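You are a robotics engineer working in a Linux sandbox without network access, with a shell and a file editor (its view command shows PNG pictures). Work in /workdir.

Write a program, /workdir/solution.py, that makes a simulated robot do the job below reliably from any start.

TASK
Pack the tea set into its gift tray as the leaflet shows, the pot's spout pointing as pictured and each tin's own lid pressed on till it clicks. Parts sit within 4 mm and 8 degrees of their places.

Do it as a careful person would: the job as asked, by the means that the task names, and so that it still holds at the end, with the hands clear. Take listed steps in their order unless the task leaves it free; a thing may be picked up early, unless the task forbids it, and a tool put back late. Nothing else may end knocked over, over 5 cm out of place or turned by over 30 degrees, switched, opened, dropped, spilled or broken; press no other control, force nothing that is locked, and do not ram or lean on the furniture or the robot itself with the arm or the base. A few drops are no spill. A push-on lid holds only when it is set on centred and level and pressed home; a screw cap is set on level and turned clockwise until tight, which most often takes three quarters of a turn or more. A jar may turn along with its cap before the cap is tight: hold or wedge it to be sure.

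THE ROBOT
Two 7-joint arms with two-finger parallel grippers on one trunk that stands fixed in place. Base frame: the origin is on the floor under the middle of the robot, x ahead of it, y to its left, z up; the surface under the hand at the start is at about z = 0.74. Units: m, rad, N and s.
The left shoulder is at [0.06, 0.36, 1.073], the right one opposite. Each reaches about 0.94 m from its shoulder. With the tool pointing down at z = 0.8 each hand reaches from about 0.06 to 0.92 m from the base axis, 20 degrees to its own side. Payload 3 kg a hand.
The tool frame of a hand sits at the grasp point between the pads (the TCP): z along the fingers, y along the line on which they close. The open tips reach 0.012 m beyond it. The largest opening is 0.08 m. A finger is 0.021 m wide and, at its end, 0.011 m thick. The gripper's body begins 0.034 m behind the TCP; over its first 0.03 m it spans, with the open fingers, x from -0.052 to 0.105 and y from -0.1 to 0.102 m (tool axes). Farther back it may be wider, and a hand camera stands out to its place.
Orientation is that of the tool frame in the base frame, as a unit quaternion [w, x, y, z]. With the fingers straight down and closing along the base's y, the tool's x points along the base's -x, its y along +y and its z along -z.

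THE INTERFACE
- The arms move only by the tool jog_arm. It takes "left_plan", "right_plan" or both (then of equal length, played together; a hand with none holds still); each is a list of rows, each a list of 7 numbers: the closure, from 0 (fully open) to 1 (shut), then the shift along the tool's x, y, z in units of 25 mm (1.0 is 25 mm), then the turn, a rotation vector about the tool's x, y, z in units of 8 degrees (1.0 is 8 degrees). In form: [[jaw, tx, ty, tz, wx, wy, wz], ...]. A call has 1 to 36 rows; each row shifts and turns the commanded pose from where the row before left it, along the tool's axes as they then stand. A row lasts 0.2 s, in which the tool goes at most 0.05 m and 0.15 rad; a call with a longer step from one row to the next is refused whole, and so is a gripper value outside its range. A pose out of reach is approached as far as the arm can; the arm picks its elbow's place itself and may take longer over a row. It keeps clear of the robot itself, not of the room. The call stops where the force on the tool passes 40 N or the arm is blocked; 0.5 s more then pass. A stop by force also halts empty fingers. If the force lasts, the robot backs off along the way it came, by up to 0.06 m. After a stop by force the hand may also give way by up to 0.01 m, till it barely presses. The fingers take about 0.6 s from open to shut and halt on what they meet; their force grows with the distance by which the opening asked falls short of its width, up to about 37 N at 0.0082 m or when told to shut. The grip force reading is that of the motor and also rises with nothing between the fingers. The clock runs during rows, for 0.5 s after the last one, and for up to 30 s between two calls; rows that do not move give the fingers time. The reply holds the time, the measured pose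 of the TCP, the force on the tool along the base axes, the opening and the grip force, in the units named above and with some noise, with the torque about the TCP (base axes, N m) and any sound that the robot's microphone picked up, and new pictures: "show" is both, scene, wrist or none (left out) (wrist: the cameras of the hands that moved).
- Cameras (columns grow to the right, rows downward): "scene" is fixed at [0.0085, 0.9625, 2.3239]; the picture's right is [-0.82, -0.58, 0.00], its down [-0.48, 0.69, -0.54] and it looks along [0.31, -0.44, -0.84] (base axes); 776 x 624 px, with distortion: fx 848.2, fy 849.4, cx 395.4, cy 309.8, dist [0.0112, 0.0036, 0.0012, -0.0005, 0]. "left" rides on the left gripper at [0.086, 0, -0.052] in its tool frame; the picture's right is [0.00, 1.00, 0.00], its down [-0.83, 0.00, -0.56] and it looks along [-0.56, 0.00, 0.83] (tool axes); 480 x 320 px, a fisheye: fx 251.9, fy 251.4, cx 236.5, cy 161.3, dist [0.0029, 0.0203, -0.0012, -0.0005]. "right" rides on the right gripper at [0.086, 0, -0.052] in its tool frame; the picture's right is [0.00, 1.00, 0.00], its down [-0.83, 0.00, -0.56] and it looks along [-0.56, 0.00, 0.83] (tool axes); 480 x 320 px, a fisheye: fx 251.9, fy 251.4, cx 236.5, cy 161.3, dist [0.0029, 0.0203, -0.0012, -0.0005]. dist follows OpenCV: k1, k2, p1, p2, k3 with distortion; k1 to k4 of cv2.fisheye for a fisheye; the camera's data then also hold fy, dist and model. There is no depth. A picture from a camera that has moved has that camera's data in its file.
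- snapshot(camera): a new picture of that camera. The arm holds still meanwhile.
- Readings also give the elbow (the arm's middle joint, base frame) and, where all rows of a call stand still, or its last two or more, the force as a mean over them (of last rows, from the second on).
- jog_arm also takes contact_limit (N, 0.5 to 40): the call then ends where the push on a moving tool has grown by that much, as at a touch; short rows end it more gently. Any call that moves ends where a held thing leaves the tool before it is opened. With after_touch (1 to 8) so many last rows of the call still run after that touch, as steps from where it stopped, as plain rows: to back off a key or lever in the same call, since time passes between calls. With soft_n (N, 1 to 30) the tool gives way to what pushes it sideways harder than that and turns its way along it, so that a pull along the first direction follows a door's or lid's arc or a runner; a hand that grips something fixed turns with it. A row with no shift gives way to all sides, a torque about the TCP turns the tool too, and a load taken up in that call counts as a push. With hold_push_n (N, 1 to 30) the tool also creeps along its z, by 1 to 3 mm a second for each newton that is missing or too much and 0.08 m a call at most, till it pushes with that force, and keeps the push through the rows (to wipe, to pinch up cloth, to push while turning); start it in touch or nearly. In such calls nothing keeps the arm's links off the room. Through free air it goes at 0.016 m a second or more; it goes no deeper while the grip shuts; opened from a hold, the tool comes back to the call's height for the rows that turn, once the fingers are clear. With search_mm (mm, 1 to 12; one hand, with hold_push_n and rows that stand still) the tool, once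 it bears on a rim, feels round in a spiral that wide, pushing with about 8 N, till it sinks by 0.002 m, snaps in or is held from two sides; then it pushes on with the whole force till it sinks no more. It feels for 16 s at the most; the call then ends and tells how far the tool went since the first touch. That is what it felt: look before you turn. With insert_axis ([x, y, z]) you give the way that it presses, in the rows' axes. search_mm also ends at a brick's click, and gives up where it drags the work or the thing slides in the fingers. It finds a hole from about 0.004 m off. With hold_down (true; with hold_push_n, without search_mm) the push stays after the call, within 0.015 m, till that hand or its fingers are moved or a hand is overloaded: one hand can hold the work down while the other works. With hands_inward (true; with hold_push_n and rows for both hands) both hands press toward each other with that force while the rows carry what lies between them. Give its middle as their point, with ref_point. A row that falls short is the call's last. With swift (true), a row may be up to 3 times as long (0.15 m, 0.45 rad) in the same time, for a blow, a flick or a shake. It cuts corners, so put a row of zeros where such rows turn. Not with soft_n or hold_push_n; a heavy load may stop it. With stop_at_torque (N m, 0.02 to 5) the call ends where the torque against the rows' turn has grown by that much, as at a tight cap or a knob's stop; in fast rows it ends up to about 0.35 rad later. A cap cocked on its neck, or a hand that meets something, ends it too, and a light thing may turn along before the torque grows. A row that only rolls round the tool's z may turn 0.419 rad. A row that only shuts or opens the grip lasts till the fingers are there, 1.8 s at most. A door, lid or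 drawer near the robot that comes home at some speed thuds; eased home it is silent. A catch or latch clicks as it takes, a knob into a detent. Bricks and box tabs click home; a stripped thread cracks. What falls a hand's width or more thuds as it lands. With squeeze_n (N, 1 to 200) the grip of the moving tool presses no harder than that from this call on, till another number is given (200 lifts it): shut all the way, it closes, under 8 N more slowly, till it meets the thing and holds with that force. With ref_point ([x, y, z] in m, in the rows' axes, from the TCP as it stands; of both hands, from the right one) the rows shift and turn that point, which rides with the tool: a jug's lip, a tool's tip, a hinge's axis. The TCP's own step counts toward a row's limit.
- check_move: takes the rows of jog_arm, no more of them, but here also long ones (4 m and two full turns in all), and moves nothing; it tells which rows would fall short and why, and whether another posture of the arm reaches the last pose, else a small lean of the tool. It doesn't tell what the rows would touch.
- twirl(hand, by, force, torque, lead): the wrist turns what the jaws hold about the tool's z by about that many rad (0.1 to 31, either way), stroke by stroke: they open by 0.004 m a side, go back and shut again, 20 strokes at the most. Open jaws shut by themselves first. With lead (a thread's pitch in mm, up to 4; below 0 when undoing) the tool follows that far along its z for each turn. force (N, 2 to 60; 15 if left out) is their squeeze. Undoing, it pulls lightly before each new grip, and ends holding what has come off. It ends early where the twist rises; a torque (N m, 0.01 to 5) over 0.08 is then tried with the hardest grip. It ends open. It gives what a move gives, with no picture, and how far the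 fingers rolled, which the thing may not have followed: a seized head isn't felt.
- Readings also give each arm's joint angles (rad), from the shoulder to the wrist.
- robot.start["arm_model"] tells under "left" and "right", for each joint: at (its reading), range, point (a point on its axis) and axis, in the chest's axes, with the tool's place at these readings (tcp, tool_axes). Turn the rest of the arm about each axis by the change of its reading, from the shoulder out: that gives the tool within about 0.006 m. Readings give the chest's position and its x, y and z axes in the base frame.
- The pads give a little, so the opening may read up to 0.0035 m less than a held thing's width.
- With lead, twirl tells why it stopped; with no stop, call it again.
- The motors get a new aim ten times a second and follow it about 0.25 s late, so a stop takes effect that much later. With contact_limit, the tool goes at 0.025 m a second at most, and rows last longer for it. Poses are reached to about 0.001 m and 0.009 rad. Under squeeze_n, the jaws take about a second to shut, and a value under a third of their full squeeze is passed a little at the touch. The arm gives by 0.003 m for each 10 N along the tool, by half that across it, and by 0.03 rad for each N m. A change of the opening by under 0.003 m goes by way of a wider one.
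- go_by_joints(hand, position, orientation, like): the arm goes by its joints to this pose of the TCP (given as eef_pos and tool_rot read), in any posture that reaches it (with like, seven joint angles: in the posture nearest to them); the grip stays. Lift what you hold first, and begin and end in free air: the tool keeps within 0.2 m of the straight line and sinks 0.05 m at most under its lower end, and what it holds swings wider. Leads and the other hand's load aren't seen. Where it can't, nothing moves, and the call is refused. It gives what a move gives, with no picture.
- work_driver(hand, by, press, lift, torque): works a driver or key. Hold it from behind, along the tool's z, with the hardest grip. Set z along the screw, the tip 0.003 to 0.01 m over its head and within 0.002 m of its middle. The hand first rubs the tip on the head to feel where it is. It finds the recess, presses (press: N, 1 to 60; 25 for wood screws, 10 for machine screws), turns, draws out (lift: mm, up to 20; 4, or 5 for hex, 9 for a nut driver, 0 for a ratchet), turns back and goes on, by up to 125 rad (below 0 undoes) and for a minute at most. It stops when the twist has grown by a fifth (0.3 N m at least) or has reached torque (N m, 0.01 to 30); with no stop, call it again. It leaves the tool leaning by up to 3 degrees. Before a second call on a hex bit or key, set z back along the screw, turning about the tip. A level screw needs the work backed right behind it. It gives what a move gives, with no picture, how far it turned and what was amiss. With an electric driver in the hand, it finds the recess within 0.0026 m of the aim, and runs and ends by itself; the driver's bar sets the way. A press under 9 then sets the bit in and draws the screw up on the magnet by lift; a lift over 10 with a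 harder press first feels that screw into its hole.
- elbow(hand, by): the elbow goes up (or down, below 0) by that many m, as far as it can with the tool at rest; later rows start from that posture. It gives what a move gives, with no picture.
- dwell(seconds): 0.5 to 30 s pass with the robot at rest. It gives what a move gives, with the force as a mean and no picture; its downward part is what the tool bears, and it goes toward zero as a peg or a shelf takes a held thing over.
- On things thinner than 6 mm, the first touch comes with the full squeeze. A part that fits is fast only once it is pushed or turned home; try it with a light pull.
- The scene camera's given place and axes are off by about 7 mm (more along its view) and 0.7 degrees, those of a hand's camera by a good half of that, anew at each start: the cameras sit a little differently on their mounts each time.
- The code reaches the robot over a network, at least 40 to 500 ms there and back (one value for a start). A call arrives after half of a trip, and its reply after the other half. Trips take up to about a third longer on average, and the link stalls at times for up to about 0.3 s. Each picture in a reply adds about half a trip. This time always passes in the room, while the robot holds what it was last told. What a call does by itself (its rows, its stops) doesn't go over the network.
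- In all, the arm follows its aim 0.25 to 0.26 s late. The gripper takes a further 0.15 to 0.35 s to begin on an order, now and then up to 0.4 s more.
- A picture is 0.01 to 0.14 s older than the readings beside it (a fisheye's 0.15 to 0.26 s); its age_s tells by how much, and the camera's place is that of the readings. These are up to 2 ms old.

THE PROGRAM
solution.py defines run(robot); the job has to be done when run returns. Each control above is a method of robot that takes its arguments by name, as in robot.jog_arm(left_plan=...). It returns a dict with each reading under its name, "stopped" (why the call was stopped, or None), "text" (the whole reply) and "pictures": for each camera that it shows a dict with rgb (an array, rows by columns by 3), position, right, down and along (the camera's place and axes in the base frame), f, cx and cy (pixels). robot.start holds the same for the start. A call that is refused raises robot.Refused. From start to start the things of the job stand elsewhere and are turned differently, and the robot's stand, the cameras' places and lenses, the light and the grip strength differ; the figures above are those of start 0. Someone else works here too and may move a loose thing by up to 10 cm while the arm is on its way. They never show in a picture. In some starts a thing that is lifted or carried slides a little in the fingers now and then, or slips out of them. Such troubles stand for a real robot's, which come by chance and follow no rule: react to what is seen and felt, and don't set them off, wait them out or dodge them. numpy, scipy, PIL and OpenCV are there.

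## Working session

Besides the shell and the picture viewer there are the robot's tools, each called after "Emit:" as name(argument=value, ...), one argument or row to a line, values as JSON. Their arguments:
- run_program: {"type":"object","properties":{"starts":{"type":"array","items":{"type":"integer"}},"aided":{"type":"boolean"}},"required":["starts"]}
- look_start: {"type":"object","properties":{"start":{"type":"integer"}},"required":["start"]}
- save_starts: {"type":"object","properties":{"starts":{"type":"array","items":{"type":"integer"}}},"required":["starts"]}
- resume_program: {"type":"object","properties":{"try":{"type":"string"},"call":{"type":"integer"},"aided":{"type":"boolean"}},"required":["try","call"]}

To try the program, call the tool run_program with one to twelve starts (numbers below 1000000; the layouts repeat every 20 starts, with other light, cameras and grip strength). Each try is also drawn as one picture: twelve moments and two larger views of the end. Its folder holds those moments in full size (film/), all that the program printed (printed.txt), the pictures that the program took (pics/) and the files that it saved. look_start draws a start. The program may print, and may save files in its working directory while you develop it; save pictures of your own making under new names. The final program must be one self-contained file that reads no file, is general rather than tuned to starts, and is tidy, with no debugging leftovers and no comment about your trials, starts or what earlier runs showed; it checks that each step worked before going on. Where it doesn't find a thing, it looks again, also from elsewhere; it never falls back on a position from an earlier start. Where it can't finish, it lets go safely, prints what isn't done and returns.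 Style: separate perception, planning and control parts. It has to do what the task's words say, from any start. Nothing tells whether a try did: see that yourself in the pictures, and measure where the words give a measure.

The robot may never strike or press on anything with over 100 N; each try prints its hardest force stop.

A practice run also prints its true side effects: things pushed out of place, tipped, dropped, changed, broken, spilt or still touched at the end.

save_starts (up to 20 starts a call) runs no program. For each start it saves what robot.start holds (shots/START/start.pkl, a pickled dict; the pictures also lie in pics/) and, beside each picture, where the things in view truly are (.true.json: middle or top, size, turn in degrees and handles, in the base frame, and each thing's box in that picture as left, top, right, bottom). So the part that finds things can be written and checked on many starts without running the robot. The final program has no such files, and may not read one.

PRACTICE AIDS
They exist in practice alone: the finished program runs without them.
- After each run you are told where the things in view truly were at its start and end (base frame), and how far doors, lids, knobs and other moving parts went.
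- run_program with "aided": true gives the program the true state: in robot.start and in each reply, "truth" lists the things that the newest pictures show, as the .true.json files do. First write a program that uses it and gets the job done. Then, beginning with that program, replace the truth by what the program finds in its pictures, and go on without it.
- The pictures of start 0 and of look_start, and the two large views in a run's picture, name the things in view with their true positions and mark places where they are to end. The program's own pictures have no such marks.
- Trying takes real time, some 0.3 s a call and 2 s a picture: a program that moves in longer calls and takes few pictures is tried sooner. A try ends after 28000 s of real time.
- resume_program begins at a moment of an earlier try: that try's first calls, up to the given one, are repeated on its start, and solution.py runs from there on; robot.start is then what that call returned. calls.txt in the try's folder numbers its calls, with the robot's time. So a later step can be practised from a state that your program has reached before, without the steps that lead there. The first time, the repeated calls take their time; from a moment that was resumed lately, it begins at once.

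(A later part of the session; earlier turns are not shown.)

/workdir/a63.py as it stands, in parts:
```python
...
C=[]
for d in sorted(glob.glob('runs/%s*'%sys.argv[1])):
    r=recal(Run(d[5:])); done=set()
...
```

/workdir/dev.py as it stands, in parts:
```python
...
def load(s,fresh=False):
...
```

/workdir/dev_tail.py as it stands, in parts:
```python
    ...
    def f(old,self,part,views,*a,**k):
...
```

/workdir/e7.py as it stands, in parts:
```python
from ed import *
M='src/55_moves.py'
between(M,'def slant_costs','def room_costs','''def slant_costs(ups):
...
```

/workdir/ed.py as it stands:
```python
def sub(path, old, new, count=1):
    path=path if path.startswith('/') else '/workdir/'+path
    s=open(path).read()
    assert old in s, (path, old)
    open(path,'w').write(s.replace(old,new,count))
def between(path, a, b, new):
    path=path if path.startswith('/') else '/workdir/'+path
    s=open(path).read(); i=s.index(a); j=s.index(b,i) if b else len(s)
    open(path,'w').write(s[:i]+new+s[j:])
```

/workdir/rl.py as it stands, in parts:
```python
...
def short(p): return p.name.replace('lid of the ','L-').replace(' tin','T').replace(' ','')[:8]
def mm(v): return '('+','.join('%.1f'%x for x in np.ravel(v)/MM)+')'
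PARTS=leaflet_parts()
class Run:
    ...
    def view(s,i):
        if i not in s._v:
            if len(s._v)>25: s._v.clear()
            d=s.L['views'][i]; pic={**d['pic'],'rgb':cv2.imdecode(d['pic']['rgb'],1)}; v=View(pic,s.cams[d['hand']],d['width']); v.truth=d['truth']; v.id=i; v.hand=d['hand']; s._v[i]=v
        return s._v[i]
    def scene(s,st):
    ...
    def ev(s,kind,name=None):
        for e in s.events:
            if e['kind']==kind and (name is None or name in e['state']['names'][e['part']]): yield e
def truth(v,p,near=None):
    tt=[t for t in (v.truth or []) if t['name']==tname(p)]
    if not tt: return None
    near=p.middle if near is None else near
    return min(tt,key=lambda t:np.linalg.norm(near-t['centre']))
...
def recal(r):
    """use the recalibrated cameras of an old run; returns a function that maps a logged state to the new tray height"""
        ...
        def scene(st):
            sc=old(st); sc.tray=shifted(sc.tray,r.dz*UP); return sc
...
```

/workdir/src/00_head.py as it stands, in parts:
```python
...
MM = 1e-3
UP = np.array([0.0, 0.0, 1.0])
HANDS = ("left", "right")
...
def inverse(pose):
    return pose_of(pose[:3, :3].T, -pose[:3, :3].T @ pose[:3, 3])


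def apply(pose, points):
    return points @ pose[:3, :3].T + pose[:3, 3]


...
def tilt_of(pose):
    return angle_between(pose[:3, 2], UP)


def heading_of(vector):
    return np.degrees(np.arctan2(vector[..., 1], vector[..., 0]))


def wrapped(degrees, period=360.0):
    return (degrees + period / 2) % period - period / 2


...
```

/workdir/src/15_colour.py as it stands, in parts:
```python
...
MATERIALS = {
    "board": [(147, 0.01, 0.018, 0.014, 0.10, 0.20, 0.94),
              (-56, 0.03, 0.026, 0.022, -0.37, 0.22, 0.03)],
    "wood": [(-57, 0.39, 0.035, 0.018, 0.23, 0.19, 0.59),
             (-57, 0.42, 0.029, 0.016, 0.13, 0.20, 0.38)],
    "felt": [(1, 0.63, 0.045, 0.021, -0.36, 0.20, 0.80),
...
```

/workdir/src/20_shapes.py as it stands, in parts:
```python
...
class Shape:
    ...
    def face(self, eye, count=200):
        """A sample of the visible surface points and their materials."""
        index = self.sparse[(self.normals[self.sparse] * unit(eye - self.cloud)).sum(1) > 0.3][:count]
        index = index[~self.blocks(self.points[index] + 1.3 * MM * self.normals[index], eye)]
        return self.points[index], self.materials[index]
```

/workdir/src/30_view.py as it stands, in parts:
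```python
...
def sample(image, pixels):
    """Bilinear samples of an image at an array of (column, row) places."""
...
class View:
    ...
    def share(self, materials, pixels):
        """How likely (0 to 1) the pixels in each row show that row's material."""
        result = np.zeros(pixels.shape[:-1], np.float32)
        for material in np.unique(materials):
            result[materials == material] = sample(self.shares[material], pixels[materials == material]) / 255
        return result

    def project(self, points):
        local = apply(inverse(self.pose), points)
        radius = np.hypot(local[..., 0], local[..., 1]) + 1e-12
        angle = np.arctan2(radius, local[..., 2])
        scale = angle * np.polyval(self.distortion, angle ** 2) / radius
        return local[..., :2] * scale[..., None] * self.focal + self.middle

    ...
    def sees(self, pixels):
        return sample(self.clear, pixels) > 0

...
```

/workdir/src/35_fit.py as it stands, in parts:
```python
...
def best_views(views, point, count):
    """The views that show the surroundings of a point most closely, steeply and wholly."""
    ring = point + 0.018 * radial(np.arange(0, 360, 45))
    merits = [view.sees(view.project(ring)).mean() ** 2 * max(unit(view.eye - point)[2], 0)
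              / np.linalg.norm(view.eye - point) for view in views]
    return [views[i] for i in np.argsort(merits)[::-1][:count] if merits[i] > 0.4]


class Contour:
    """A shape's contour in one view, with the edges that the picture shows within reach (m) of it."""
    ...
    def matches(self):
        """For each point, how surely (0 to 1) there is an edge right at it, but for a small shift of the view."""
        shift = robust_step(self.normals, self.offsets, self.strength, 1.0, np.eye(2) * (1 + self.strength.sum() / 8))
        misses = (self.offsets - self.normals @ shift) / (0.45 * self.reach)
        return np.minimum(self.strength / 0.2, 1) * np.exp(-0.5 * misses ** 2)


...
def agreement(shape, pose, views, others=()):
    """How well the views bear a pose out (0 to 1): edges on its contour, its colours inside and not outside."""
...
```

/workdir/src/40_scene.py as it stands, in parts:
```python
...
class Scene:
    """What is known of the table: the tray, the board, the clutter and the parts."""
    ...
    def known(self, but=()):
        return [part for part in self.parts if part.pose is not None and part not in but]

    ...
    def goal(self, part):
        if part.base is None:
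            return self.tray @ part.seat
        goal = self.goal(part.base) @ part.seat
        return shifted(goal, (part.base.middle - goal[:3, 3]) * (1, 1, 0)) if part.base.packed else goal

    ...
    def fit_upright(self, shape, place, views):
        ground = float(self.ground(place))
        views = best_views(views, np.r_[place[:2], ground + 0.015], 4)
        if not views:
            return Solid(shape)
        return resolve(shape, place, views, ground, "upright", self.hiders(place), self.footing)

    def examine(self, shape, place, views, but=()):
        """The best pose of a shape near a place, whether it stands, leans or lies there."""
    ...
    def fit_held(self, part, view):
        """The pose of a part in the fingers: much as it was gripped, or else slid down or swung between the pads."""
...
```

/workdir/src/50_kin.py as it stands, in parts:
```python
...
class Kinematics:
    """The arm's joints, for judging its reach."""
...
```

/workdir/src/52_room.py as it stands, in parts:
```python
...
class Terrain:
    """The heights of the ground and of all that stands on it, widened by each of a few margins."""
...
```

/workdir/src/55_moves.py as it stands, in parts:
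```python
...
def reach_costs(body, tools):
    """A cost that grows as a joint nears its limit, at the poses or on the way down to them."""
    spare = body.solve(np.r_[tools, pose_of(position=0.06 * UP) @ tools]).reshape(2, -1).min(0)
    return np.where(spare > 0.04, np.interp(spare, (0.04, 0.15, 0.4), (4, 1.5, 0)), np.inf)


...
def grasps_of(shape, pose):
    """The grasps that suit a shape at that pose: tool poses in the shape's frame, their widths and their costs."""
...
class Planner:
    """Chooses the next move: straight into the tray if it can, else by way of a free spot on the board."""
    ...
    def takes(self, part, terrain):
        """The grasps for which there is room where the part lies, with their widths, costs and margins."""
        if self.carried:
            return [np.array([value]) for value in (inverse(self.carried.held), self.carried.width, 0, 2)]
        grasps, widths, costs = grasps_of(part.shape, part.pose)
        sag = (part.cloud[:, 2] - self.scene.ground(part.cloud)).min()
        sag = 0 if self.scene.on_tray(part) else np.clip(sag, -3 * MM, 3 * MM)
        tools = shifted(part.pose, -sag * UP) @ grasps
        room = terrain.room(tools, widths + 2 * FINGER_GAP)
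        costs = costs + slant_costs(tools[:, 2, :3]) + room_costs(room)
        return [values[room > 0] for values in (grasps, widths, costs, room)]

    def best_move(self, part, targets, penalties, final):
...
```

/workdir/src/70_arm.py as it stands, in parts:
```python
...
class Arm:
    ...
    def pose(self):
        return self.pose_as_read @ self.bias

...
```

```bash
cd /workdir && cat > a84.py <<'EOF'
from rl import *
s=7
tray,b,bh,c,l,P,start=pickle.load(open(f'cache/plan{s}.pkl','rb')); sc=Scene(tray); sc.board,sc.board_half,sc.colourful,sc.leaflet=b,bh,c,l
for p,a in zip(sc.parts,P): p.pose=a
pl=Planner(sc,{h:Kinematics(start,h) for h in HANDS}); T=sc.parts[10]
print('tray',tray[:3,3],'tortoise',T.middle,heading_of(T.pose[:3,0]))
for p in sc.parts: print(short(p),mm(p.middle-T.middle),end='; ')
print()
g,w,c=grasps_of(T.shape,T.pose); print(len(g),Counter((round(x[2,3]/MM),round(180-tilt_of(x)),round(y/MM)) for x,y in zip(g,w)))
for p in sc.parts[:10]:
    p.pose=sc.goal(p); p.packed=True
    g,w,c,room=pl.takes(T,Terrain(sc,sc.known(but=[T]))); tools=T.pose@g
    print(short(p),len(g),[int(np.isfinite(reach_costs(pl.bodies[h],tools)).sum()) if len(g) else 0 for h in HANDS],[(round(heading_of(-t[:3,0])),round(180-tilt_of(t)),round(x[2,3]/MM)) for t,x in zip(tools,g)][:12])
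EOF
python a84.py
```

```text
tray [0.45 0.06 0.77] tortoise [0.33 0.37 0.77] -29.999999999999996
pot (83.0,-688.0,6.1); L-pot (313.0,-471.0,-4.0); jug (223.0,37.0,10.1); redT (173.0,-613.0,6.1); greenT (354.0,-668.0,-5.9); blackT (301.0,-755.0,-5.9); L-redT (278.0,-652.0,-8.6); L-greenT (107.0,-566.0,-8.6); L-blackT (174.2,-748.5,-23.8); scoop (274.0,-274.0,-9.2); tortoise (0.0,0.0,0.0); cup1(gre (152.0,34.0,1.4); cup2(whi (-8.0,-85.0,1.4); cup3(blu (332.0,81.0,1.4); cup4(blu (276.0,-51.0,1.4); cup5(whi (5.0,86.0,1.4); cup6(gre (116.0,-36.0,1.4); 
474 Counter({(16, 10, 37): 60, (16, 20, 37): 60, (15, 30, 37): 60, (28, 10, 28): 36, (30, 10, 28): 36, (29, 20, 28): 36, (14, 45, 37): 32, (16, 0, 37): 30, (28, 0, 28): 18, (30, 0, 28): 18, (26, 45, 37): 15, (16, 10, 38): 12, (16, 20, 38): 12, (15, 30, 38): 12, (27, 30, 37): 8, (16, 0, 38): 6, (27, 30, 38): 4, (28, 20, 37): 4, (29, 30, 37): 4, (14, 45, 38): 4, (26, 45, 38): 3, (27, 45, 38): 2, (27, 45, 37): 2})
pot 273 [20, 5] [(-20, 30, 27), (-10, 20, 28), (-10, 30, 27), (-10, 30, 27), (-10, 45, 26), (20, 0, 28), (20, 10, 28), (20, 10, 28), (30, 0, 28), (30, 10, 28), (30, 10, 28), (40, 0, 28)]
L-pot 273 [20, 5] [(-20, 30, 27), (-10, 20, 28), (-10, 30, 27), (-10, 30, 27), (-10, 45, 26), (20, 0, 28), (20, 10, 28), (20, 10, 28), (30, 0, 28), (30, 10, 28), (30, 10, 28), (40, 0, 28)]
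jug 273 [20, 5] [(-20, 30, 27), (-10, 20, 28), (-10, 30, 27), (-10, 30, 27), (-10, 45, 26), (20, 0, 28), (20, 10, 28), (20, 10, 28), (30, 0, 28), (30, 10, 28), (30, 10, 28), (40, 0, 28)]
redT 273 [20, 5] [(-20, 30, 27), (-10, 20, 28), (-10, 30, 27), (-10, 30, 27), (-10, 45, 26), (20, 0, 28), (20, 10, 28), (20, 10, 28), (30, 0, 28), (30, 10, 28), (30, 10, 28), (40, 0, 28)]
greenT 273 [20, 5] [(-20, 30, 27), (-10, 20, 28), (-10, 30, 27), (-10, 30, 27), (-10, 45, 26), (20, 0, 28), (20, 10, 28), (20, 10, 28), (30, 0, 28), (30, 10, 28), (30, 10, 28), (40, 0, 28)]
blackT 273 [20, 5] [(-20, 30, 27), (-10, 20, 28), (-10, 30, 27), (-10, 30, 27), (-10, 45, 26), (20, 0, 28), (20, 10, 28), (20, 10, 28), (30, 0, 28), (30, 10, 28), (30, 10, 28), (40, 0, 28)]
L-redT 273 [20, 5] [(-20, 30, 27), (-10, 20, 28), (-10, 30, 27), (-10, 30, 27), (-10, 45, 26), (20, 0, 28), (20, 10, 28), (20, 10, 28), (30, 0, 28), (30, 10, 28), (30, 10, 28), (40, 0, 28)]
L-greenT 273 [20, 5] [(-20, 30, 27), (-10, 20, 28), (-10, 30, 27), (-10, 30, 27), (-10, 45, 26), (20, 0, 28), (20, 10, 28), (20, 10, 28), (30, 0, 28), (30, 10, 28), (30, 10, 28), (40, 0, 28)]
L-blackT 273 [20, 5] [(-20, 30, 27), (-10, 20, 28), (-10, 30, 27), (-10, 30, 27), (-10, 45, 26), (20, 0, 28), (20, 10, 28), (20, 10, 28), (30, 0, 28), (30, 10, 28), (30, 10, 28), (40, 0, 28)]
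scoop 273 [20, 5] [(-20, 30, 27), (-10, 20, 28), (-10, 30, 27), (-10, 30, 27), (-10, 45, 26), (20, 0, 28), (20, 10, 28), (20, 10, 28), (30, 0, 28), (30, 10, 28), (30, 10, 28), (40, 0, 28)]
```

```bash
cd /workdir && python - <<'EOF'
from ed import *
sub('src/55_moves.py','''        return [values[room > 0] for values in (grasps, widths, costs, room)]
''','''        usable = room > 0
        if usable.any():
            usable[usable] = np.any([np.isfinite(reach_costs(body, tools[usable])) for body in self.bodies.values()], 0)
        return [values[usable] for values in (grasps, widths, costs, room)]
''')
sub('src/55_moves.py','"""The grasps for which there is room where the part lies, with their widths, costs and margins."""','"""The grasps for which there is room and reach where the part lies, with their widths, costs and margins."""')
EOF
cat src/50_kin.py; (timeout 560 python t7.py 0 1 2 3 4 5 6 7 8 9 > /tmp/p1.txt 2>&1 & timeout 560 python t7.py 10 11 12 13 14 15 16 17 18 19 > /tmp/p2.txt 2>&1; wait); cut -c1-420 /tmp/p1.txt /tmp/p2.txt | sed -E 's/L-(red|green|black)T:[lr](\([^)]*\))?\[[^]]*\] ?//g'
```

```text
# ======================================================================================
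# Planning: reach
# ======================================================================================

DOWN = np.diag([-1.0, 1.0, -1.0])  # fingers down, closing along y, the camera on the robot's side


def attitude(heading, pitch=0.0):
    """The tool's axes at that heading; a positive pitch raises the camera's side of the hand."""
    return turn("z", heading) @ turn("y", pitch) @ DOWN


def lean_of(pose):
    """The rotation vector by which the tool leans from straight down."""
    return Rotation.from_matrix(swing(-UP, pose[:3, 2])).as_rotvec()


def wrist_of(poses):
    return poses[..., :3, 3] - 0.21 * poses[..., :3, 2]


class Kinematics:
    """The arm's joints, for judging its reach."""

    STRETCHED = 0.47  # the elbow's angle when the arm is straight
    KEEP_OFF = 0.31  # the least distance of the wrist from the column under either shoulder

    def __init__(self, start, hand):
        model = start["arm_model"][hand]
        chest = pose_of(np.array(start["chest axes"], float).T, start["chest position"])
        self.side = 1 if hand == "left" else -1
        self.zero = np.array(model["at"])
        self.limits = np.array(model["range"]).T
        self.points = apply(chest, np.array(model["point"]))
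        self.axes = unit(np.array(model["axis"]) @ chest[:3, :3].T)
        self.tool = chest @ pose_of(Rotation.from_matrix(np.array(model["tool_axes"]).T).as_matrix(), model["tcp"])
        self.shoulder, self.other_shoulder = self.points[0], self.points[0] * (1, -1, 1)
        self.rest = pose_of(attitude(30 * self.side), self.shoulder + (0.26, 0.34 * self.side, 0.03))

    def bearing(self, points):
        return heading_of(points - self.shoulder)

    def roll(self, poses):
        """The hand's heading apart from its lean, unwound to lie within the travel of the last joint."""
        middle = self.bearing(poses[..., :3, 3]) - 45 * self.side
        heading = np.degrees(np.arctan2(-poses[..., 1, 0] - poses[..., 0, 1], poses[..., 1, 1] - poses[..., 0, 0]))
        return middle + wrapped(heading - middle)

    def glide(self, start, goal, fine=False):
        """Poses from start to goal, straight but for skirting the shoulders, rolling the way the last joint allows."""
        lean0, lean1, roll0, roll1 = lean_of(start), lean_of(goal), self.roll(start), self.roll(goal)
        degrees = max(abs(roll1 - roll0), np.degrees(np.linalg.norm(lean1 - lean0)))
        distance = np.linalg.norm((goal - start)[:3, 3])
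        count = 1 + int(degrees / 8 + distance / 0.015 if fine else max(degrees / 36, distance / 0.18))
        poses = np.array([pose_of(Rotation.from_rotvec(lean0 + t * (lean1 - lean0)).as_matrix()
                                  @ attitude(roll0 + t * (roll1 - roll0)), start[:3, 3] + t * (goal - start)[:3, 3])
                          for t in np.arange(1, count + 1) / count])
        for shoulder in (self.shoulder, self.other_shoulder):
            away = (wrist_of(poses[:-1]) - shoulder) * (1, 1, 0)
            lacking = self.KEEP_OFF + 0.025 - np.linalg.norm(away, axis=1, keepdims=True)
            poses[:-1, :3, 3] += unit(away) * np.clip(lacking, 0, None) * (distance > 0.1)
        return list(poses)

    def forward(self, joints):
        """For rows of joint angles: the tool's axes and place, and each joint's axis and a point on it."""
        rotation, shift = np.tile(np.eye(3), (len(joints), 1, 1)), np.zeros((len(joints), 3))
        axes, points = [], []
        for axis, point, angle in zip(self.axes, self.points, (joints - self.zero).T[..., None, None]):
            axes.append(rotation @ axis)
            points.append(rotation @ point + shift)
            cross = np.array([[0, -axis[2], axis[1]], [axis[2], 0, -axis[0]], [-axis[1], axis[0], 0]])
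            rotation = rotation @ (np.eye(3) + np.sin(angle) * cross + (1 - np.cos(angle)) * (cross @ cross))
            shift = points[-1] - rotation @ point
        return rotation @ self.tool[:3, :3], rotation @ self.tool[:3, 3] + shift, np.stack(axes, 1), np.stack(points, 1)

    def plain_posture(self, poses):
        """Rough joint angles for poses, with the elbow up and in line with the hand."""
        bearing = np.radians(self.bearing(poses[:, :3, 3]))
        joints = np.tile([0, 0.4, 0, 1.9, 0, 0.85, 0], (len(poses), 1))
        joints[:, 0] = -self.side * bearing
        joints[:, 6] = self.side * (np.radians(self.roll(poses)) - bearing)
        return joints

    def solve(self, poses):
        """For each pose, with the elbow up: the angle (rad) that the tightest joint has left, or -1 out of reach."""
        poses = np.asarray(poses)
        joints = self.plain_posture(poses)
        ease = np.array([1, 1, 0.4, 1, 1, 1, 1])
        left = np.arange(len(poses))
        for _ in range(25):
            rotations, places, axes, points = self.forward(joints[left])
            spin = np.cross(rotations, poses[left, :3, :3], axis=1).sum(-1) / 2
            miss = np.c_[poses[left, :3, 3] - places, 0.3 * spin]
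            columns = np.dstack([np.cross(axes, places[:, None] - points), 0.3 * axes]) * ease[:, None]
            gram = columns.transpose(0, 2, 1) @ columns + 2e-4 * np.eye(6)
            step = (columns @ np.linalg.solve(gram, miss[..., None]))[..., 0] * ease
            joints[left] += step / np.maximum(1, abs(step).max(1, keepdims=True) / 0.35)
            joints[:, 3] = np.maximum(joints[:, 3], self.STRETCHED)
            left = left[np.linalg.norm(miss, axis=1) > 2 * MM]
            if not len(left):
                break
        spare = np.minimum(joints - self.limits[0], self.limits[1] - joints)
        spare[:, 3] = np.minimum(spare[:, 3], joints[:, 3] - self.STRETCHED)
        spare[:, 5] = np.minimum(spare[:, 5], joints[:, 5])
        spare[left] = -1.0
        room = np.linalg.norm((wrist_of(poses) - self.other_shoulder)[:, :2], axis=1) - self.KEEP_OFF
        return np.minimum(spare.min(1), 3 * room)

    def reaches(self, point):
        """Whether the hand gets to a point with its fingers down."""
        return self.solve([pose_of(attitude(self.bearing(point)), point)])[0] > 0.1
0 9s ~redT:r(-16>58)[g3/7]t86>12 ~scoop:lt0>0 
1 9s blackT:r(-20>0) cup4(blu:l(-23>35)
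2 10s ~scoop:lt0>0 ~blackT:r(-24>53)t89>12 tortoise:l(10>10) cup1(gre:l(20>20) cup2(whi:l(20>20) cup3(blu:l(10>10)
3 8s pot:r(54>0) blackT:r(10>10) cup1(gre:l(10>10) cup2(whi:l(20>20) cup5(whi:l(30>30)
4 8s ~scoop:lt0>0 scoop:r[g7/4]
5 8s scoop:l[g7/4]
6 8s ~scoop:lt0>0 cup5(whi:l(10>10)
7 8s ~scoop:lt0>0 ~tortoise:l(20>20)t0>0 cup2(whi:l(20>20) cup5(whi:l(10>10)
8 8s ~scoop:r(30>30)t0>0 
9 8s pot:r(10>10) ~scoop:l(10>10)t0>0 ~greenT:r(43>-38)t93>12 blackT:r(30>30) cup1(gre:l(10>10) cup2(whi:l(20>20) cup5(whi:l(-10>-10)
10 10s ~scoop:lt0>0 redT:r(-9>10) ~blackT:r(44>-33)t89>12 
11 8s pot:r(10>10) ~scoop:lt0>0 ~tortoise:l(-26>46)[g3/7]t129>60 tortoise:r(50>-10) cup1(gre:l(20>20) cup2(whi:l(-10>-10) cup4(blu:l(20>20)
12 6s pot:r(10>10) ~scoop:rt0>0 blackT:r(-33>55) cup1(gre:l(-10>-10) cup5(whi:l(30>30)
13 7s ~scoop:lt0>0 greenT:r(55>-40)[g5/3] 
14 8s L-pot:r(31>0) ~scoop:lt0>0 blackT:r(10>10) cup5(whi:l(-35>30)
15 11s ~greenT:r(52>-35)t87>0 
16 8s pot:r(-22>5) ~scoop:r(-10>-10)t0>0 redT:r(10>10) ~greenT:r(-31>60)t91>0 blackT:l(-10>-10) scoop:r[g7/4] cup1(gre:l(10>10) cup3(blu:l(30>30)
17 10s L-pot:l(7>-5) ~scoop:lt0>0 ~redT:r(34>-43)t89>12 scoop:l[g7/4]
18 9s ~scoop:lt0>0 ~tortoise:r(15>40)[g4/7]t25>0 cup1(gre:l(20>20) cup2(whi:l(-20>-20) cup3(blu:l(10>10) cup5(whi:l(-10>-10)
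19 10s ~redT:r(-14>56)t90>24 ~greenT:r(25>-41)t90>24 ~scoop:l(-20>-20)t0>0
```

```bash
cd /workdir && cat > a85.py <<'EOF'
"""redo survey fits, examine events and held fits of the parts that show their spin"""
from rl import *
import sys,time
for d in sorted(glob.glob('runs/%s*'%sys.argv[1])):
    r=recal(Run(d[5:])); line=d[-3:]; sv=r.L['survey']; sc=r.scene(sv)
    n=next(e['views'][0] for e in r.events if e['kind'] in('examine','review'))
    def rep(p,f,vs,near):
        t=next(filter(None,(truth(v,p,near) for v in vs)),None)
        if f.pose is None or not t: return '%s %.2f ?'%(short(p)[:4],f.score)
        return '%s %.2f d%.1f t%.0f/%d y%.0f'%(short(p)[:4],f.score,np.linalg.norm(f.middle-t['centre'])/MM,tilt_of(f.pose),t['tilt'],wrapped(heading_of(f.pose[:3,0])-t['yaw']))
    for k in (0,2,10):
        p=sc.parts[k]
        if p.pose is None or tilt_of(p.pose)>5: continue
        mid=p.middle; far=[]
        for i in range(n):
            g=r.L['views'][i]['pic']; far.append((np.linalg.norm(np.array(g['position'])-mid-.15*UP),i))
        vs=[r.view(i) for _,i in sorted(far)[:10]]
        empty=r.scene(sv)
        for q in empty.parts: q.pose=None
        line+=' | '+rep(p,empty.fit_upright(p.shape,mid[:2]+[.003,-.002],vs),best_views(vs,mid,3),mid)
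    line+='  EX'
    for e in r.ev('examine'):
        s=r.scene(e['state']); p=s.parts[e['part']]
        if p.name not in('pot','jug','tortoise') or e['score']<.4: continue
        vs=[r.view(i) for i in e['views']]; f=s.examine(p.shape,e['place'],vs,but=[s.parts[b] for b in e['but']])
        line+=' | '+rep(p,f,vs,apply(e['pose'],p.shape.centre))+' (%.2f)'%e['score']
    line+='  HELD'
    for e in r.ev('held','tortoise'):
        s=r.scene(e['state']); p=s.parts[e['part']]; v=r.view(e['views'][0]); line+=' | '+rep(p,s.fit_held(p,v),[v],p.middle)[5:]
    print(line,flush=True)
EOF
(timeout 570 python a85.py 014 > /tmp/j.txt 2>&1 &  timeout 570 python a85.py 015 > /tmp/t.txt 2>&1; wait) ; cat /tmp/j.txt /tmp/t.txt
```

```text
220 | pot 0.77 d1.9 t0/0 y-0 | jug 0.50 d1.5 t0/0 y-2 | tort 0.65 d1.2 t0/0 y1  EX | jug 0.51 d0.8 t0/0 y0 (0.51) | pot 0.76 d1.6 t0/0 y0 (0.80) | jug 0.49 d0.5 t0/0 y2 (0.50) | tort 0.68 d1.3 t0/0 y-0 (0.71)  HELD | 0.51 d1.2 t0/0 y-1
221 | pot 0.76 d0.3 t0/0 y-0 | jug 0.78 d1.3 t0/0 y-2 | tort 0.62 d0.9 t0/0 y1  EX | tort 0.71 d0.5 t0/0 y-1 (0.75) | pot 0.76 d1.4 t0/0 y0 (0.81) | jug 0.76 d1.6 t0/0 y-3 (0.76) | tort 0.71 d0.7 t0/0 y-1 (0.72)  HELD | 0.39 d1.1 t0/0 y-0
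223 | jug 0.69 d1.0 t0/0 y1 | tort 0.69 d1.0 t0/0 y1  EX | pot 0.69 d1.9 t53/52 y-1 (0.70) | pot 0.69 d1.6 t53/52 y-1 (0.76) | jug 0.73 d0.8 t0/0 y129 (0.72) | tort 0.75 d0.8 t0/0 y0 (0.77)  HELD | 0.59 d1.4 t1/0 y-1
224 | pot 0.77 d0.6 t0/0 y-0 | jug 0.73 d0.7 t0/0 y2 | tort 0.69 d1.7 t0/0 y-1  EX | pot 0.75 d0.4 t0/0 y0 (0.78) | jug 0.70 d0.7 t0/0 y1 (0.71) | tort 0.71 d1.2 t0/0 y-0 (0.73)  HELD | 0.54 d1.3 t1/2 y1
225 | pot 0.74 d2.7 t0/0 y1 | jug 0.74 d1.2 t0/0 y-1 | tort 0.60 d0.4 t0/0 y3  EX | tort 0.67 d1.3 t0/0 y1 (0.65) | pot 0.71 d1.4 t0/0 y1 (0.73) | jug 0.74 d0.9 t0/0 y0 (0.75) | tort 0.64 d1.4 t0/0 y1 (0.68)  HELD | 0.55 d1.0 t1/0 y-1
226 | pot 0.82 d2.3 t0/0 y1 | jug 0.77 d0.5 t0/0 y-0 | tort 0.71 d1.0 t0/0 y-0  EX | pot 0.77 d1.3 t0/0 y1 (0.76) | jug 0.77 d1.3 t0/0 y-1 (0.76) | tort 0.74 d1.5 t0/0 y1 (0.74)  HELD | 0.53 d2.0 t0/0 y-0
227 | pot 0.75 d1.9 t0/0 y0 | jug 0.79 d0.8 t0/0 y-1 | tort 0.64 d1.7 t0/0 y-1  EX | tort 0.70 d1.7 t0/0 y-0 (0.69) | pot 0.71 d1.5 t0/0 y-0 (0.72) | jug 0.78 d0.9 t0/0 y-3 (0.77) | tort 0.70 d1.5 t0/0 y-0 (0.70)  HELD | 0.54 d1.1 t1/1 y-1
228 | pot 0.80 d1.4 t0/0 y0 | jug 0.70 d0.7 t0/0 y1 | tort 0.64 d1.2 t0/0 y-1  EX | pot 0.75 d0.9 t0/0 y-0 (0.77) | jug 0.75 d0.6 t0/0 y1 (0.74) | tort 0.73 d1.4 t0/0 y1 (0.71)  HELD | 0.41 d0.6 t0/0 y0
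230 | pot 0.71 d0.5 t0/0 y1 | jug 0.75 d1.0 t0/0 y3 | tort 0.65 d1.7 t0/0 y-1  EX | pot 0.80 d0.8 t0/0 y1 (0.79) | jug 0.75 d1.6 t0/0 y-0 (0.76) | tort 0.70 d1.7 t0/0 y1 (0.73)  HELD | 0.38 d1.6 t0/0 y0
231 | pot 0.77 d1.1 t0/0 y0 | jug 0.74 d1.8 t0/0 y-7  EX | tort 0.63 d1.2 t25/25 y1 (0.59) | pot 0.74 d1.0 t0/0 y0 (0.79) | jug 0.71 d1.6 t0/0 y2 (0.72) | tort 0.63 d1.3 t26/25 y0 (0.61) | tort 0.73 d1.1 t0/0 y0 (0.73)  HELD | 0.38 d3.1 t1/13 y-1 | 0.48 d1.4 t0/0 y2
234 | pot 0.76 d1.1 t0/0 y1 | jug 0.56 d1.6 t0/0 y-3 | tort 0.64 d1.4 t0/0 y-0  EX | jug 0.63 d0.6 t0/0 y-2 (0.59) | jug 0.59 d0.6 t0/0 y12 (0.58) | pot 0.74 d0.6 t0/0 y0 (0.78) | jug 0.56 d0.9 t0/0 y0 (0.62) | tort 0.70 d1.5 t0/0 y-0 (0.70)  HELD | 0.32 d1.4 t1/0 y1
236 | jug 0.73 d0.6 t0/0 y-1 | tort 0.69 d1.3 t0/0 y0  EX | pot 0.78 d1.5 t26/26 y1 (0.79) | pot 0.74 d1.5 t27/26 y1 (0.77) | pot 0.67 d2.4 t16/17 y1 (0.73) | jug 0.71 d1.2 t0/0 y-0 (0.71) | tort 0.74 d1.4 t0/0 y1 (0.73)  HELD | 0.54 d2.0 t0/0 y-0
301 | pot 0.75 d0.7 t0/0 y0 | jug 0.75 d0.3 t0/0 y-3 | tort 0.63 d0.8 t0/0 y1  EX | tort 0.73 d1.4 t0/0 y-1 (0.74) | pot 0.77 d1.2 t0/0 y0 (0.79) | jug 0.78 d1.2 t0/0 y-2 (0.78) | tort 0.72 d1.3 t0/0 y-0 (0.75)  HELD | 0.40 d0.6 t1/1 y1
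302 | pot 0.76 d1.5 t0/0 y-0 | jug 0.76 d1.7 t0/0 y3 | tort 0.00 ?  EX | tort 0.73 d2.0 t0/0 y-1 (0.76) | pot 0.75 d1.0 t0/0 y-0 (0.77) | jug 0.75 d1.5 t0/0 y-0 (0.77) | tort 0.72 d1.8 t0/0 y1 (0.75) | tort 0.70 d2.0 t0/0 y1 (0.74)  HELD | 0.29 d1.2 t0/1 y1
309 | pot 0.75 d1.6 t0/0 y1 | jug 0.78 d0.7 t0/0 y-1 | tort 0.68 d0.9 t0/0 y0  EX | pot 0.80 d0.7 t0/0 y0 (0.81) | jug 0.80 d0.7 t0/0 y1 (0.81) | tort 0.74 d1.0 t0/0 y1 (0.71) | tort 0.74 d0.4 t0/0 y-0 (0.68) | tort 0.73 d0.3 t0/0 y0 (0.67)  HELD | 0.47 d8.5 t20/0 y-3 | 0.49 d1.0 t21/21 y-2 | 0.46 d9.7 t20/0 y-3 | 0.53 d1.1 t21/21 y-2 | 0.46 d9.9 t20/0 y-4 | 0.53 d1.5 t21/21 y-2
310 | pot 0.71 d1.1 t0/0 y0 | jug 0.76 d1.4 t0/0 y4 | tort 0.65 d0.4 t0/0 y1  EX | pot 0.78 d0.4 t0/0 y1 (0.79) | jug 0.75 d1.1 t0/0 y1 (0.78) | tort 0.66 d1.0 t0/0 y1 (0.70)  HELD | 0.47 d2.2 t1/0 y-9
311 | pot 0.79 d1.3 t0/0 y0 | jug 0.77 d1.8 t0/0 y3  EX | tort 0.64 d0.8 t26/25 y0 (0.60) | pot 0.74 d1.0 t0/0 y1 (0.77) | jug 0.72 d1.2 t0/0 y-1 (0.71) | tort 0.64 d0.8 t25/25 y0 (0.63) | tort 0.68 d1.2 t0/0 y-1 (0.66)  HELD | 0.43 d1.8 t0/11 y-10 | 0.57 d2.0 t0/0 y-0
312 | pot 0.76 d1.8 t0/0 y1 | jug 0.65 d0.9 t0/0 y-2 | tort 0.67 d2.1 t0/0 y1  EX | jug 0.62 d1.4 t0/0 y-172 (0.66) | pot 0.77 d0.9 t0/0 y1 (0.80) | jug 0.65 d1.2 t0/0 y-3 (0.66) | tort 0.71 d2.0 t0/0 y1 (0.76) | tort 0.54 d0.7 t0/0 y-1 (0.55) | tort 0.57 d0.6 t0/0 y-1 (0.55)  HELD | 0.38 d1.9 t0/3 y-4 | 0.32 d2.2 t0/5 y-4 | 0.37 d1.9 t1/4 y-4 | 0.36 d0.2 t1/1 y1
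313 | pot 0.76 d2.4 t0/0 y0 | jug 0.67 d1.2 t0/0 y14 | tort 0.67 d1.1 t0/0 y0  EX | jug 0.63 d1.8 t0/0 y1 (0.64) | pot 0.80 d0.6 t0/0 y-0 (0.82) | jug 0.63 d1.7 t0/0 y-0 (0.64) | jug 0.73 d0.7 t0/0 y1 (0.73) | tort 0.67 d1.0 t0/0 y2 (0.67)  HELD | 0.45 d1.0 t0/5 y3 | 0.44 d1.2 t1/5 y2 | 0.45 d2.0 t1/5 y2
315 | pot 0.71 d2.2 t0/0 y0 | jug 0.76 d2.4 t0/0 y-1 | tort 0.69 d1.2 t0/0 y0  EX | pot 0.74 d1.9 t0/0 y-0 (0.76) | jug 0.76 d1.5 t0/0 y1 (0.76) | jug 0.75 d1.0 t80/80 y0 (0.75) | jug 0.78 d1.1 t80/80 y0 (0.76) | jug 0.77 d1.3 t0/0 y3 (0.78) | tort 0.74 d0.5 t0/0 y0 (0.73)  HELD | 0.48 d2.3 t0/1 y-1 | 0.48 d3.4 t1/4 y-1 | 0.47 d2.7 t0/3 y-1 | 0.47 d3.4 t0/3 y-2 | 0.47 d2.5 t1/5 y-4 | 0.43 d3.7 t5/1 y-5 | 0.47 d3.6 t1/5 y-6 | 0.47 d3.0 t1/5 y-2 | 0.45 d1.9 t6/8 y-2 | 0.43 d3.7 t7/1 y-5 | 0.44 d3.8 t1/7 y-6
316 | jug 0.73 d0.9 t0/0 y-1 | tort 0.68 d0.7 t0/0 y1  EX | pot 0.74 d1.5 t27/26 y0 (0.76) | pot 0.77 d1.4 t27/26 y0 (0.78) | pot 0.75 d1.5 t27/27 y1 (0.76) | jug 0.72 d1.3 t0/0 y179 (0.72) | tort 0.72 d1.2 t0/0 y1 (0.71)  HELD | 0.58 d0.9 t1/0 y-0
317 | pot 0.80 d0.9 t0/0 y0 | jug 0.77 d1.9 t0/0 y3 | tort 0.54 d0.9 t0/0 y-1  EX | tort 0.67 d1.0 t0/0 y1 (0.64) | pot 0.74 d1.1 t0/0 y0 (0.76) | jug 0.81 d1.4 t0/0 y-1 (0.80) | tort 0.70 d1.3 t0/0 y1 (0.70)  HELD | 0.51 d0.4 t1/0 y0
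318 | pot 0.75 d1.3 t0/0 y1 | jug 0.80 d1.4 t0/0 y-0  EX | tort 0.66 d0.8 t26/26 y-1 (0.65) | pot 0.73 d0.8 t0/0 y1 (0.76) | pot 0.68 d2.1 t0/0 y0 (0.69) | jug 0.82 d1.6 t0/0 y2 (0.83) | tort 0.64 d1.4 t24/25 y-0 (0.63) | tort 0.72 d2.2 t0/0 y-0 (0.66)  HELD | 0.48 d2.5 t1/14 y6 | 0.38 d2.1 t0/1 y-2
319 | pot 0.75 d0.8 t0/0 y-0 | jug 0.68 d1.2 t0/0 y1 | tort 0.64 d1.1 t0/0 y-1  EX | pot 0.75 d1.0 t0/0 y-1 (0.75) | jug 0.69 d1.0 t0/0 y2 (0.64) | tort 0.66 d0.5 t0/0 y0 (0.64) | tort 0.64 d1.6 t0/0 y-0 (0.60)  HELD | 0.42 d2.1 t1/1 y-5 | 0.52 d0.6 t0/1 y0
```

```bash
cd /workdir && cat > a86.py <<'EOF'
from rl import *
C=[c for c in pickle.load(open('cache/a70.pkl','rb')) if c['name']=='tortoise' and c['tray'] and len(c['views'])==1]
sh=PARTS[10].shape; X={}; r=None
for c in C:
    if r is None or r.name!=c['run']: r=recal(Run(c['run']))
    v=r.view(c['views'][0]); q,m=sh.face(apply(inverse(c['pose']),v.eye),999); px=v.project(apply(c['pose'],q)); ok=v.sees(px)
    b=sample(v.balanced,px); L=np.log(b+.06); f=np.c_[L[:,0]-L[:,1],L[:,2]-L[:,1],np.log(b.mean(1)+.06),v.share(m,px),np.array([sample(s,px) for s in v.shares]).argmax(0)]
    for k,g in (('wall',(q[:,2]>.002)&(q[:,2]<.012)),('top',abs(q[:,2]-.0138)<.0003),('shell',q[:,2]>.018)):
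        if c['kind']=='held' or k!='wall': X.setdefault((c['kind'],k),[]).append(f[g&ok])
    if c['kind']=='held':
        k=Contour(sh,c['pose'],v,1.6*MM); w=X['held','wall'][-1]
        print(c['run'][-3:],'agree %.2f edges %.2f'%(agreement(sh,c['pose'],[v]),k.matches().mean()),'wall hue %.0f sat %.2f br %.2f share %.2f'%(heading_of(np.median(w[:,:2],0)),np.hypot(*np.median(w[:,:2],0)),np.median(w[:,2]),w[:,3].mean()))
for k,x in X.items():
    x=np.concatenate(x); print(k,len(x),'hue',np.percentile(heading_of(x[:,:2]),[10,50,90]),'sat',np.percentile(np.hypot(x[:,0],x[:,1]),[10,50,90]),'br',np.percentile(x[:,2],[10,50,90]),'share %.2f'%x[:,3].mean(),[(list(MATERIALS)[int(a)],n) for a,n in Counter(x[:,4]).most_common(4)])
EOF
python a86.py
```

```text
220 agree 0.51 edges 0.74 wall hue -19 sat 0.36 br -1.00 share 0.28
221 agree 0.39 edges 0.64 wall hue -13 sat 0.56 br -1.16 share 0.00
223 agree 0.58 edges 0.77 wall hue -15 sat 0.32 br -0.88 share 0.39
224 agree 0.52 edges 0.70 wall hue -18 sat 0.37 br -0.80 share 0.28
225 agree 0.54 edges 0.71 wall hue -14 sat 0.35 br -0.64 share 0.22
226 agree 0.52 edges 0.69 wall hue -11 sat 0.35 br -0.65 share 0.24
227 agree 0.53 edges 0.68 wall hue nan sat nan br nan share nan
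228 agree 0.40 edges 0.66 wall hue -14 sat 0.45 br -1.22 share 0.05
230 agree 0.38 edges 0.64 wall hue -11 sat 0.55 br -1.32 share 0.00
231 agree 0.47 edges 0.66 wall hue -14 sat 0.37 br -0.84 share 0.14
234 agree 0.32 edges 0.62 wall hue -15 sat 0.57 br -1.25 share 0.01
236 agree 0.54 edges 0.72 wall hue -12 sat 0.36 br -0.66 share 0.19
301 agree 0.39 edges 0.63 wall hue -13 sat 0.48 br -1.20 share 0.02
310 agree 0.49 edges 0.66 wall hue -19 sat 0.34 br -0.85 share 0.34
311 agree 0.57 edges 0.74 wall hue -16 sat 0.34 br -0.84 share 0.28
312 agree 0.37 edges 0.59 wall hue -16 sat 0.43 br -1.01 share 0.08
312 agree 0.22 edges 0.44 wall hue -53 sat 0.30 br -0.20 share 0.00
315 agree 0.47 edges 0.65 wall hue -17 sat 0.36 br -0.84 share 0.27
315 agree 0.47 edges 0.65 wall hue -16 sat 0.35 br -0.75 share 0.24
315 agree 0.52 edges 0.73 wall hue -15 sat 0.37 br -0.77 share 0.16
315 agree 0.44 edges 0.61 wall hue -15 sat 0.36 br -0.80 share 0.24
316 agree 0.57 edges 0.79 wall hue -11 sat 0.36 br -0.63 share 0.17
317 agree 0.49 edges 0.69 wall hue -14 sat 0.35 br -0.77 share 0.17
318 agree 0.39 edges 0.63 wall hue -14 sat 0.43 br -0.97 share 0.04
319 agree 0.43 edges 0.66 wall hue -13 sat 0.38 br -1.04 share 0.09
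319 agree 0.51 edges 0.74 wall hue -15 sat 0.34 br -0.81 share 0.30
('held', 'wall') 929 hue [-22.45 -14.79  -9.65] sat [0.29 0.37 0.55] br [-1.26 -0.84 -0.61] share 0.17 [('clay', 342), ('hollow', 329), ('brown', 159), ('red', 39)]
('held', 'top') 611 hue [-23.75 -15.12  -5.16] sat [0.18 0.25 0.37] br [-1.83 -1.05 -0.55] share 0.54 [('brown', 358), ('black', 144), ('hollow', 97), ('felt', 8)]
('held', 'shell') 1808 hue [-27.71 -20.28  -9.16] sat [0.11 0.2  0.3 ] br [-1.3  -0.73 -0.31] share 0.72 [('brown', 1406), ('black', 284), ('hollow', 58), ('clay', 30)]
('refit', 'top') 801 hue [-23.97 -13.26  -4.17] sat [0.12 0.21 0.33] br [-1.36 -0.77 -0.36] share 0.67 [('brown', 590), ('black', 122), ('hollow', 54), ('felt', 11)]
('refit', 'shell') 2662 hue [-25.64 -19.15 -11.64] sat [0.15 0.24 0.34] br [-1.04 -0.59 -0.24] share 0.77 [('brown', 2271), ('hollow', 191), ('clay', 103), ('black', 75)]
numpy/_core/fromnumeric.py:3860: RuntimeWarning: Mean of empty slice.
  return _methods._mean(a, axis=axis, dtype=dtype,
numpy/_core/_methods.py:136: RuntimeWarning: invalid value encountered in divide
  ret = um.true_divide(
numpy/_core/_methods.py:144: RuntimeWarning: invalid value encountered in scalar divide
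  ret = ret.dtype.type(ret / rcount)
/workdir/a86.py:12: RuntimeWarning: Mean of empty slice.
  print(c['run'][-3:],'agree %.2f edges %.2f'%(agreement(sh,c['pose'],[v]),k.matches().mean()),'wall hue %.0f sat %.2f br %.2f share %.2f'%(heading_of(np.median(w[:,:2],0)),np.hypot(*np.median(w[:,:2],0)),np.median(w[:,2]),w[:,3].mean()))
```

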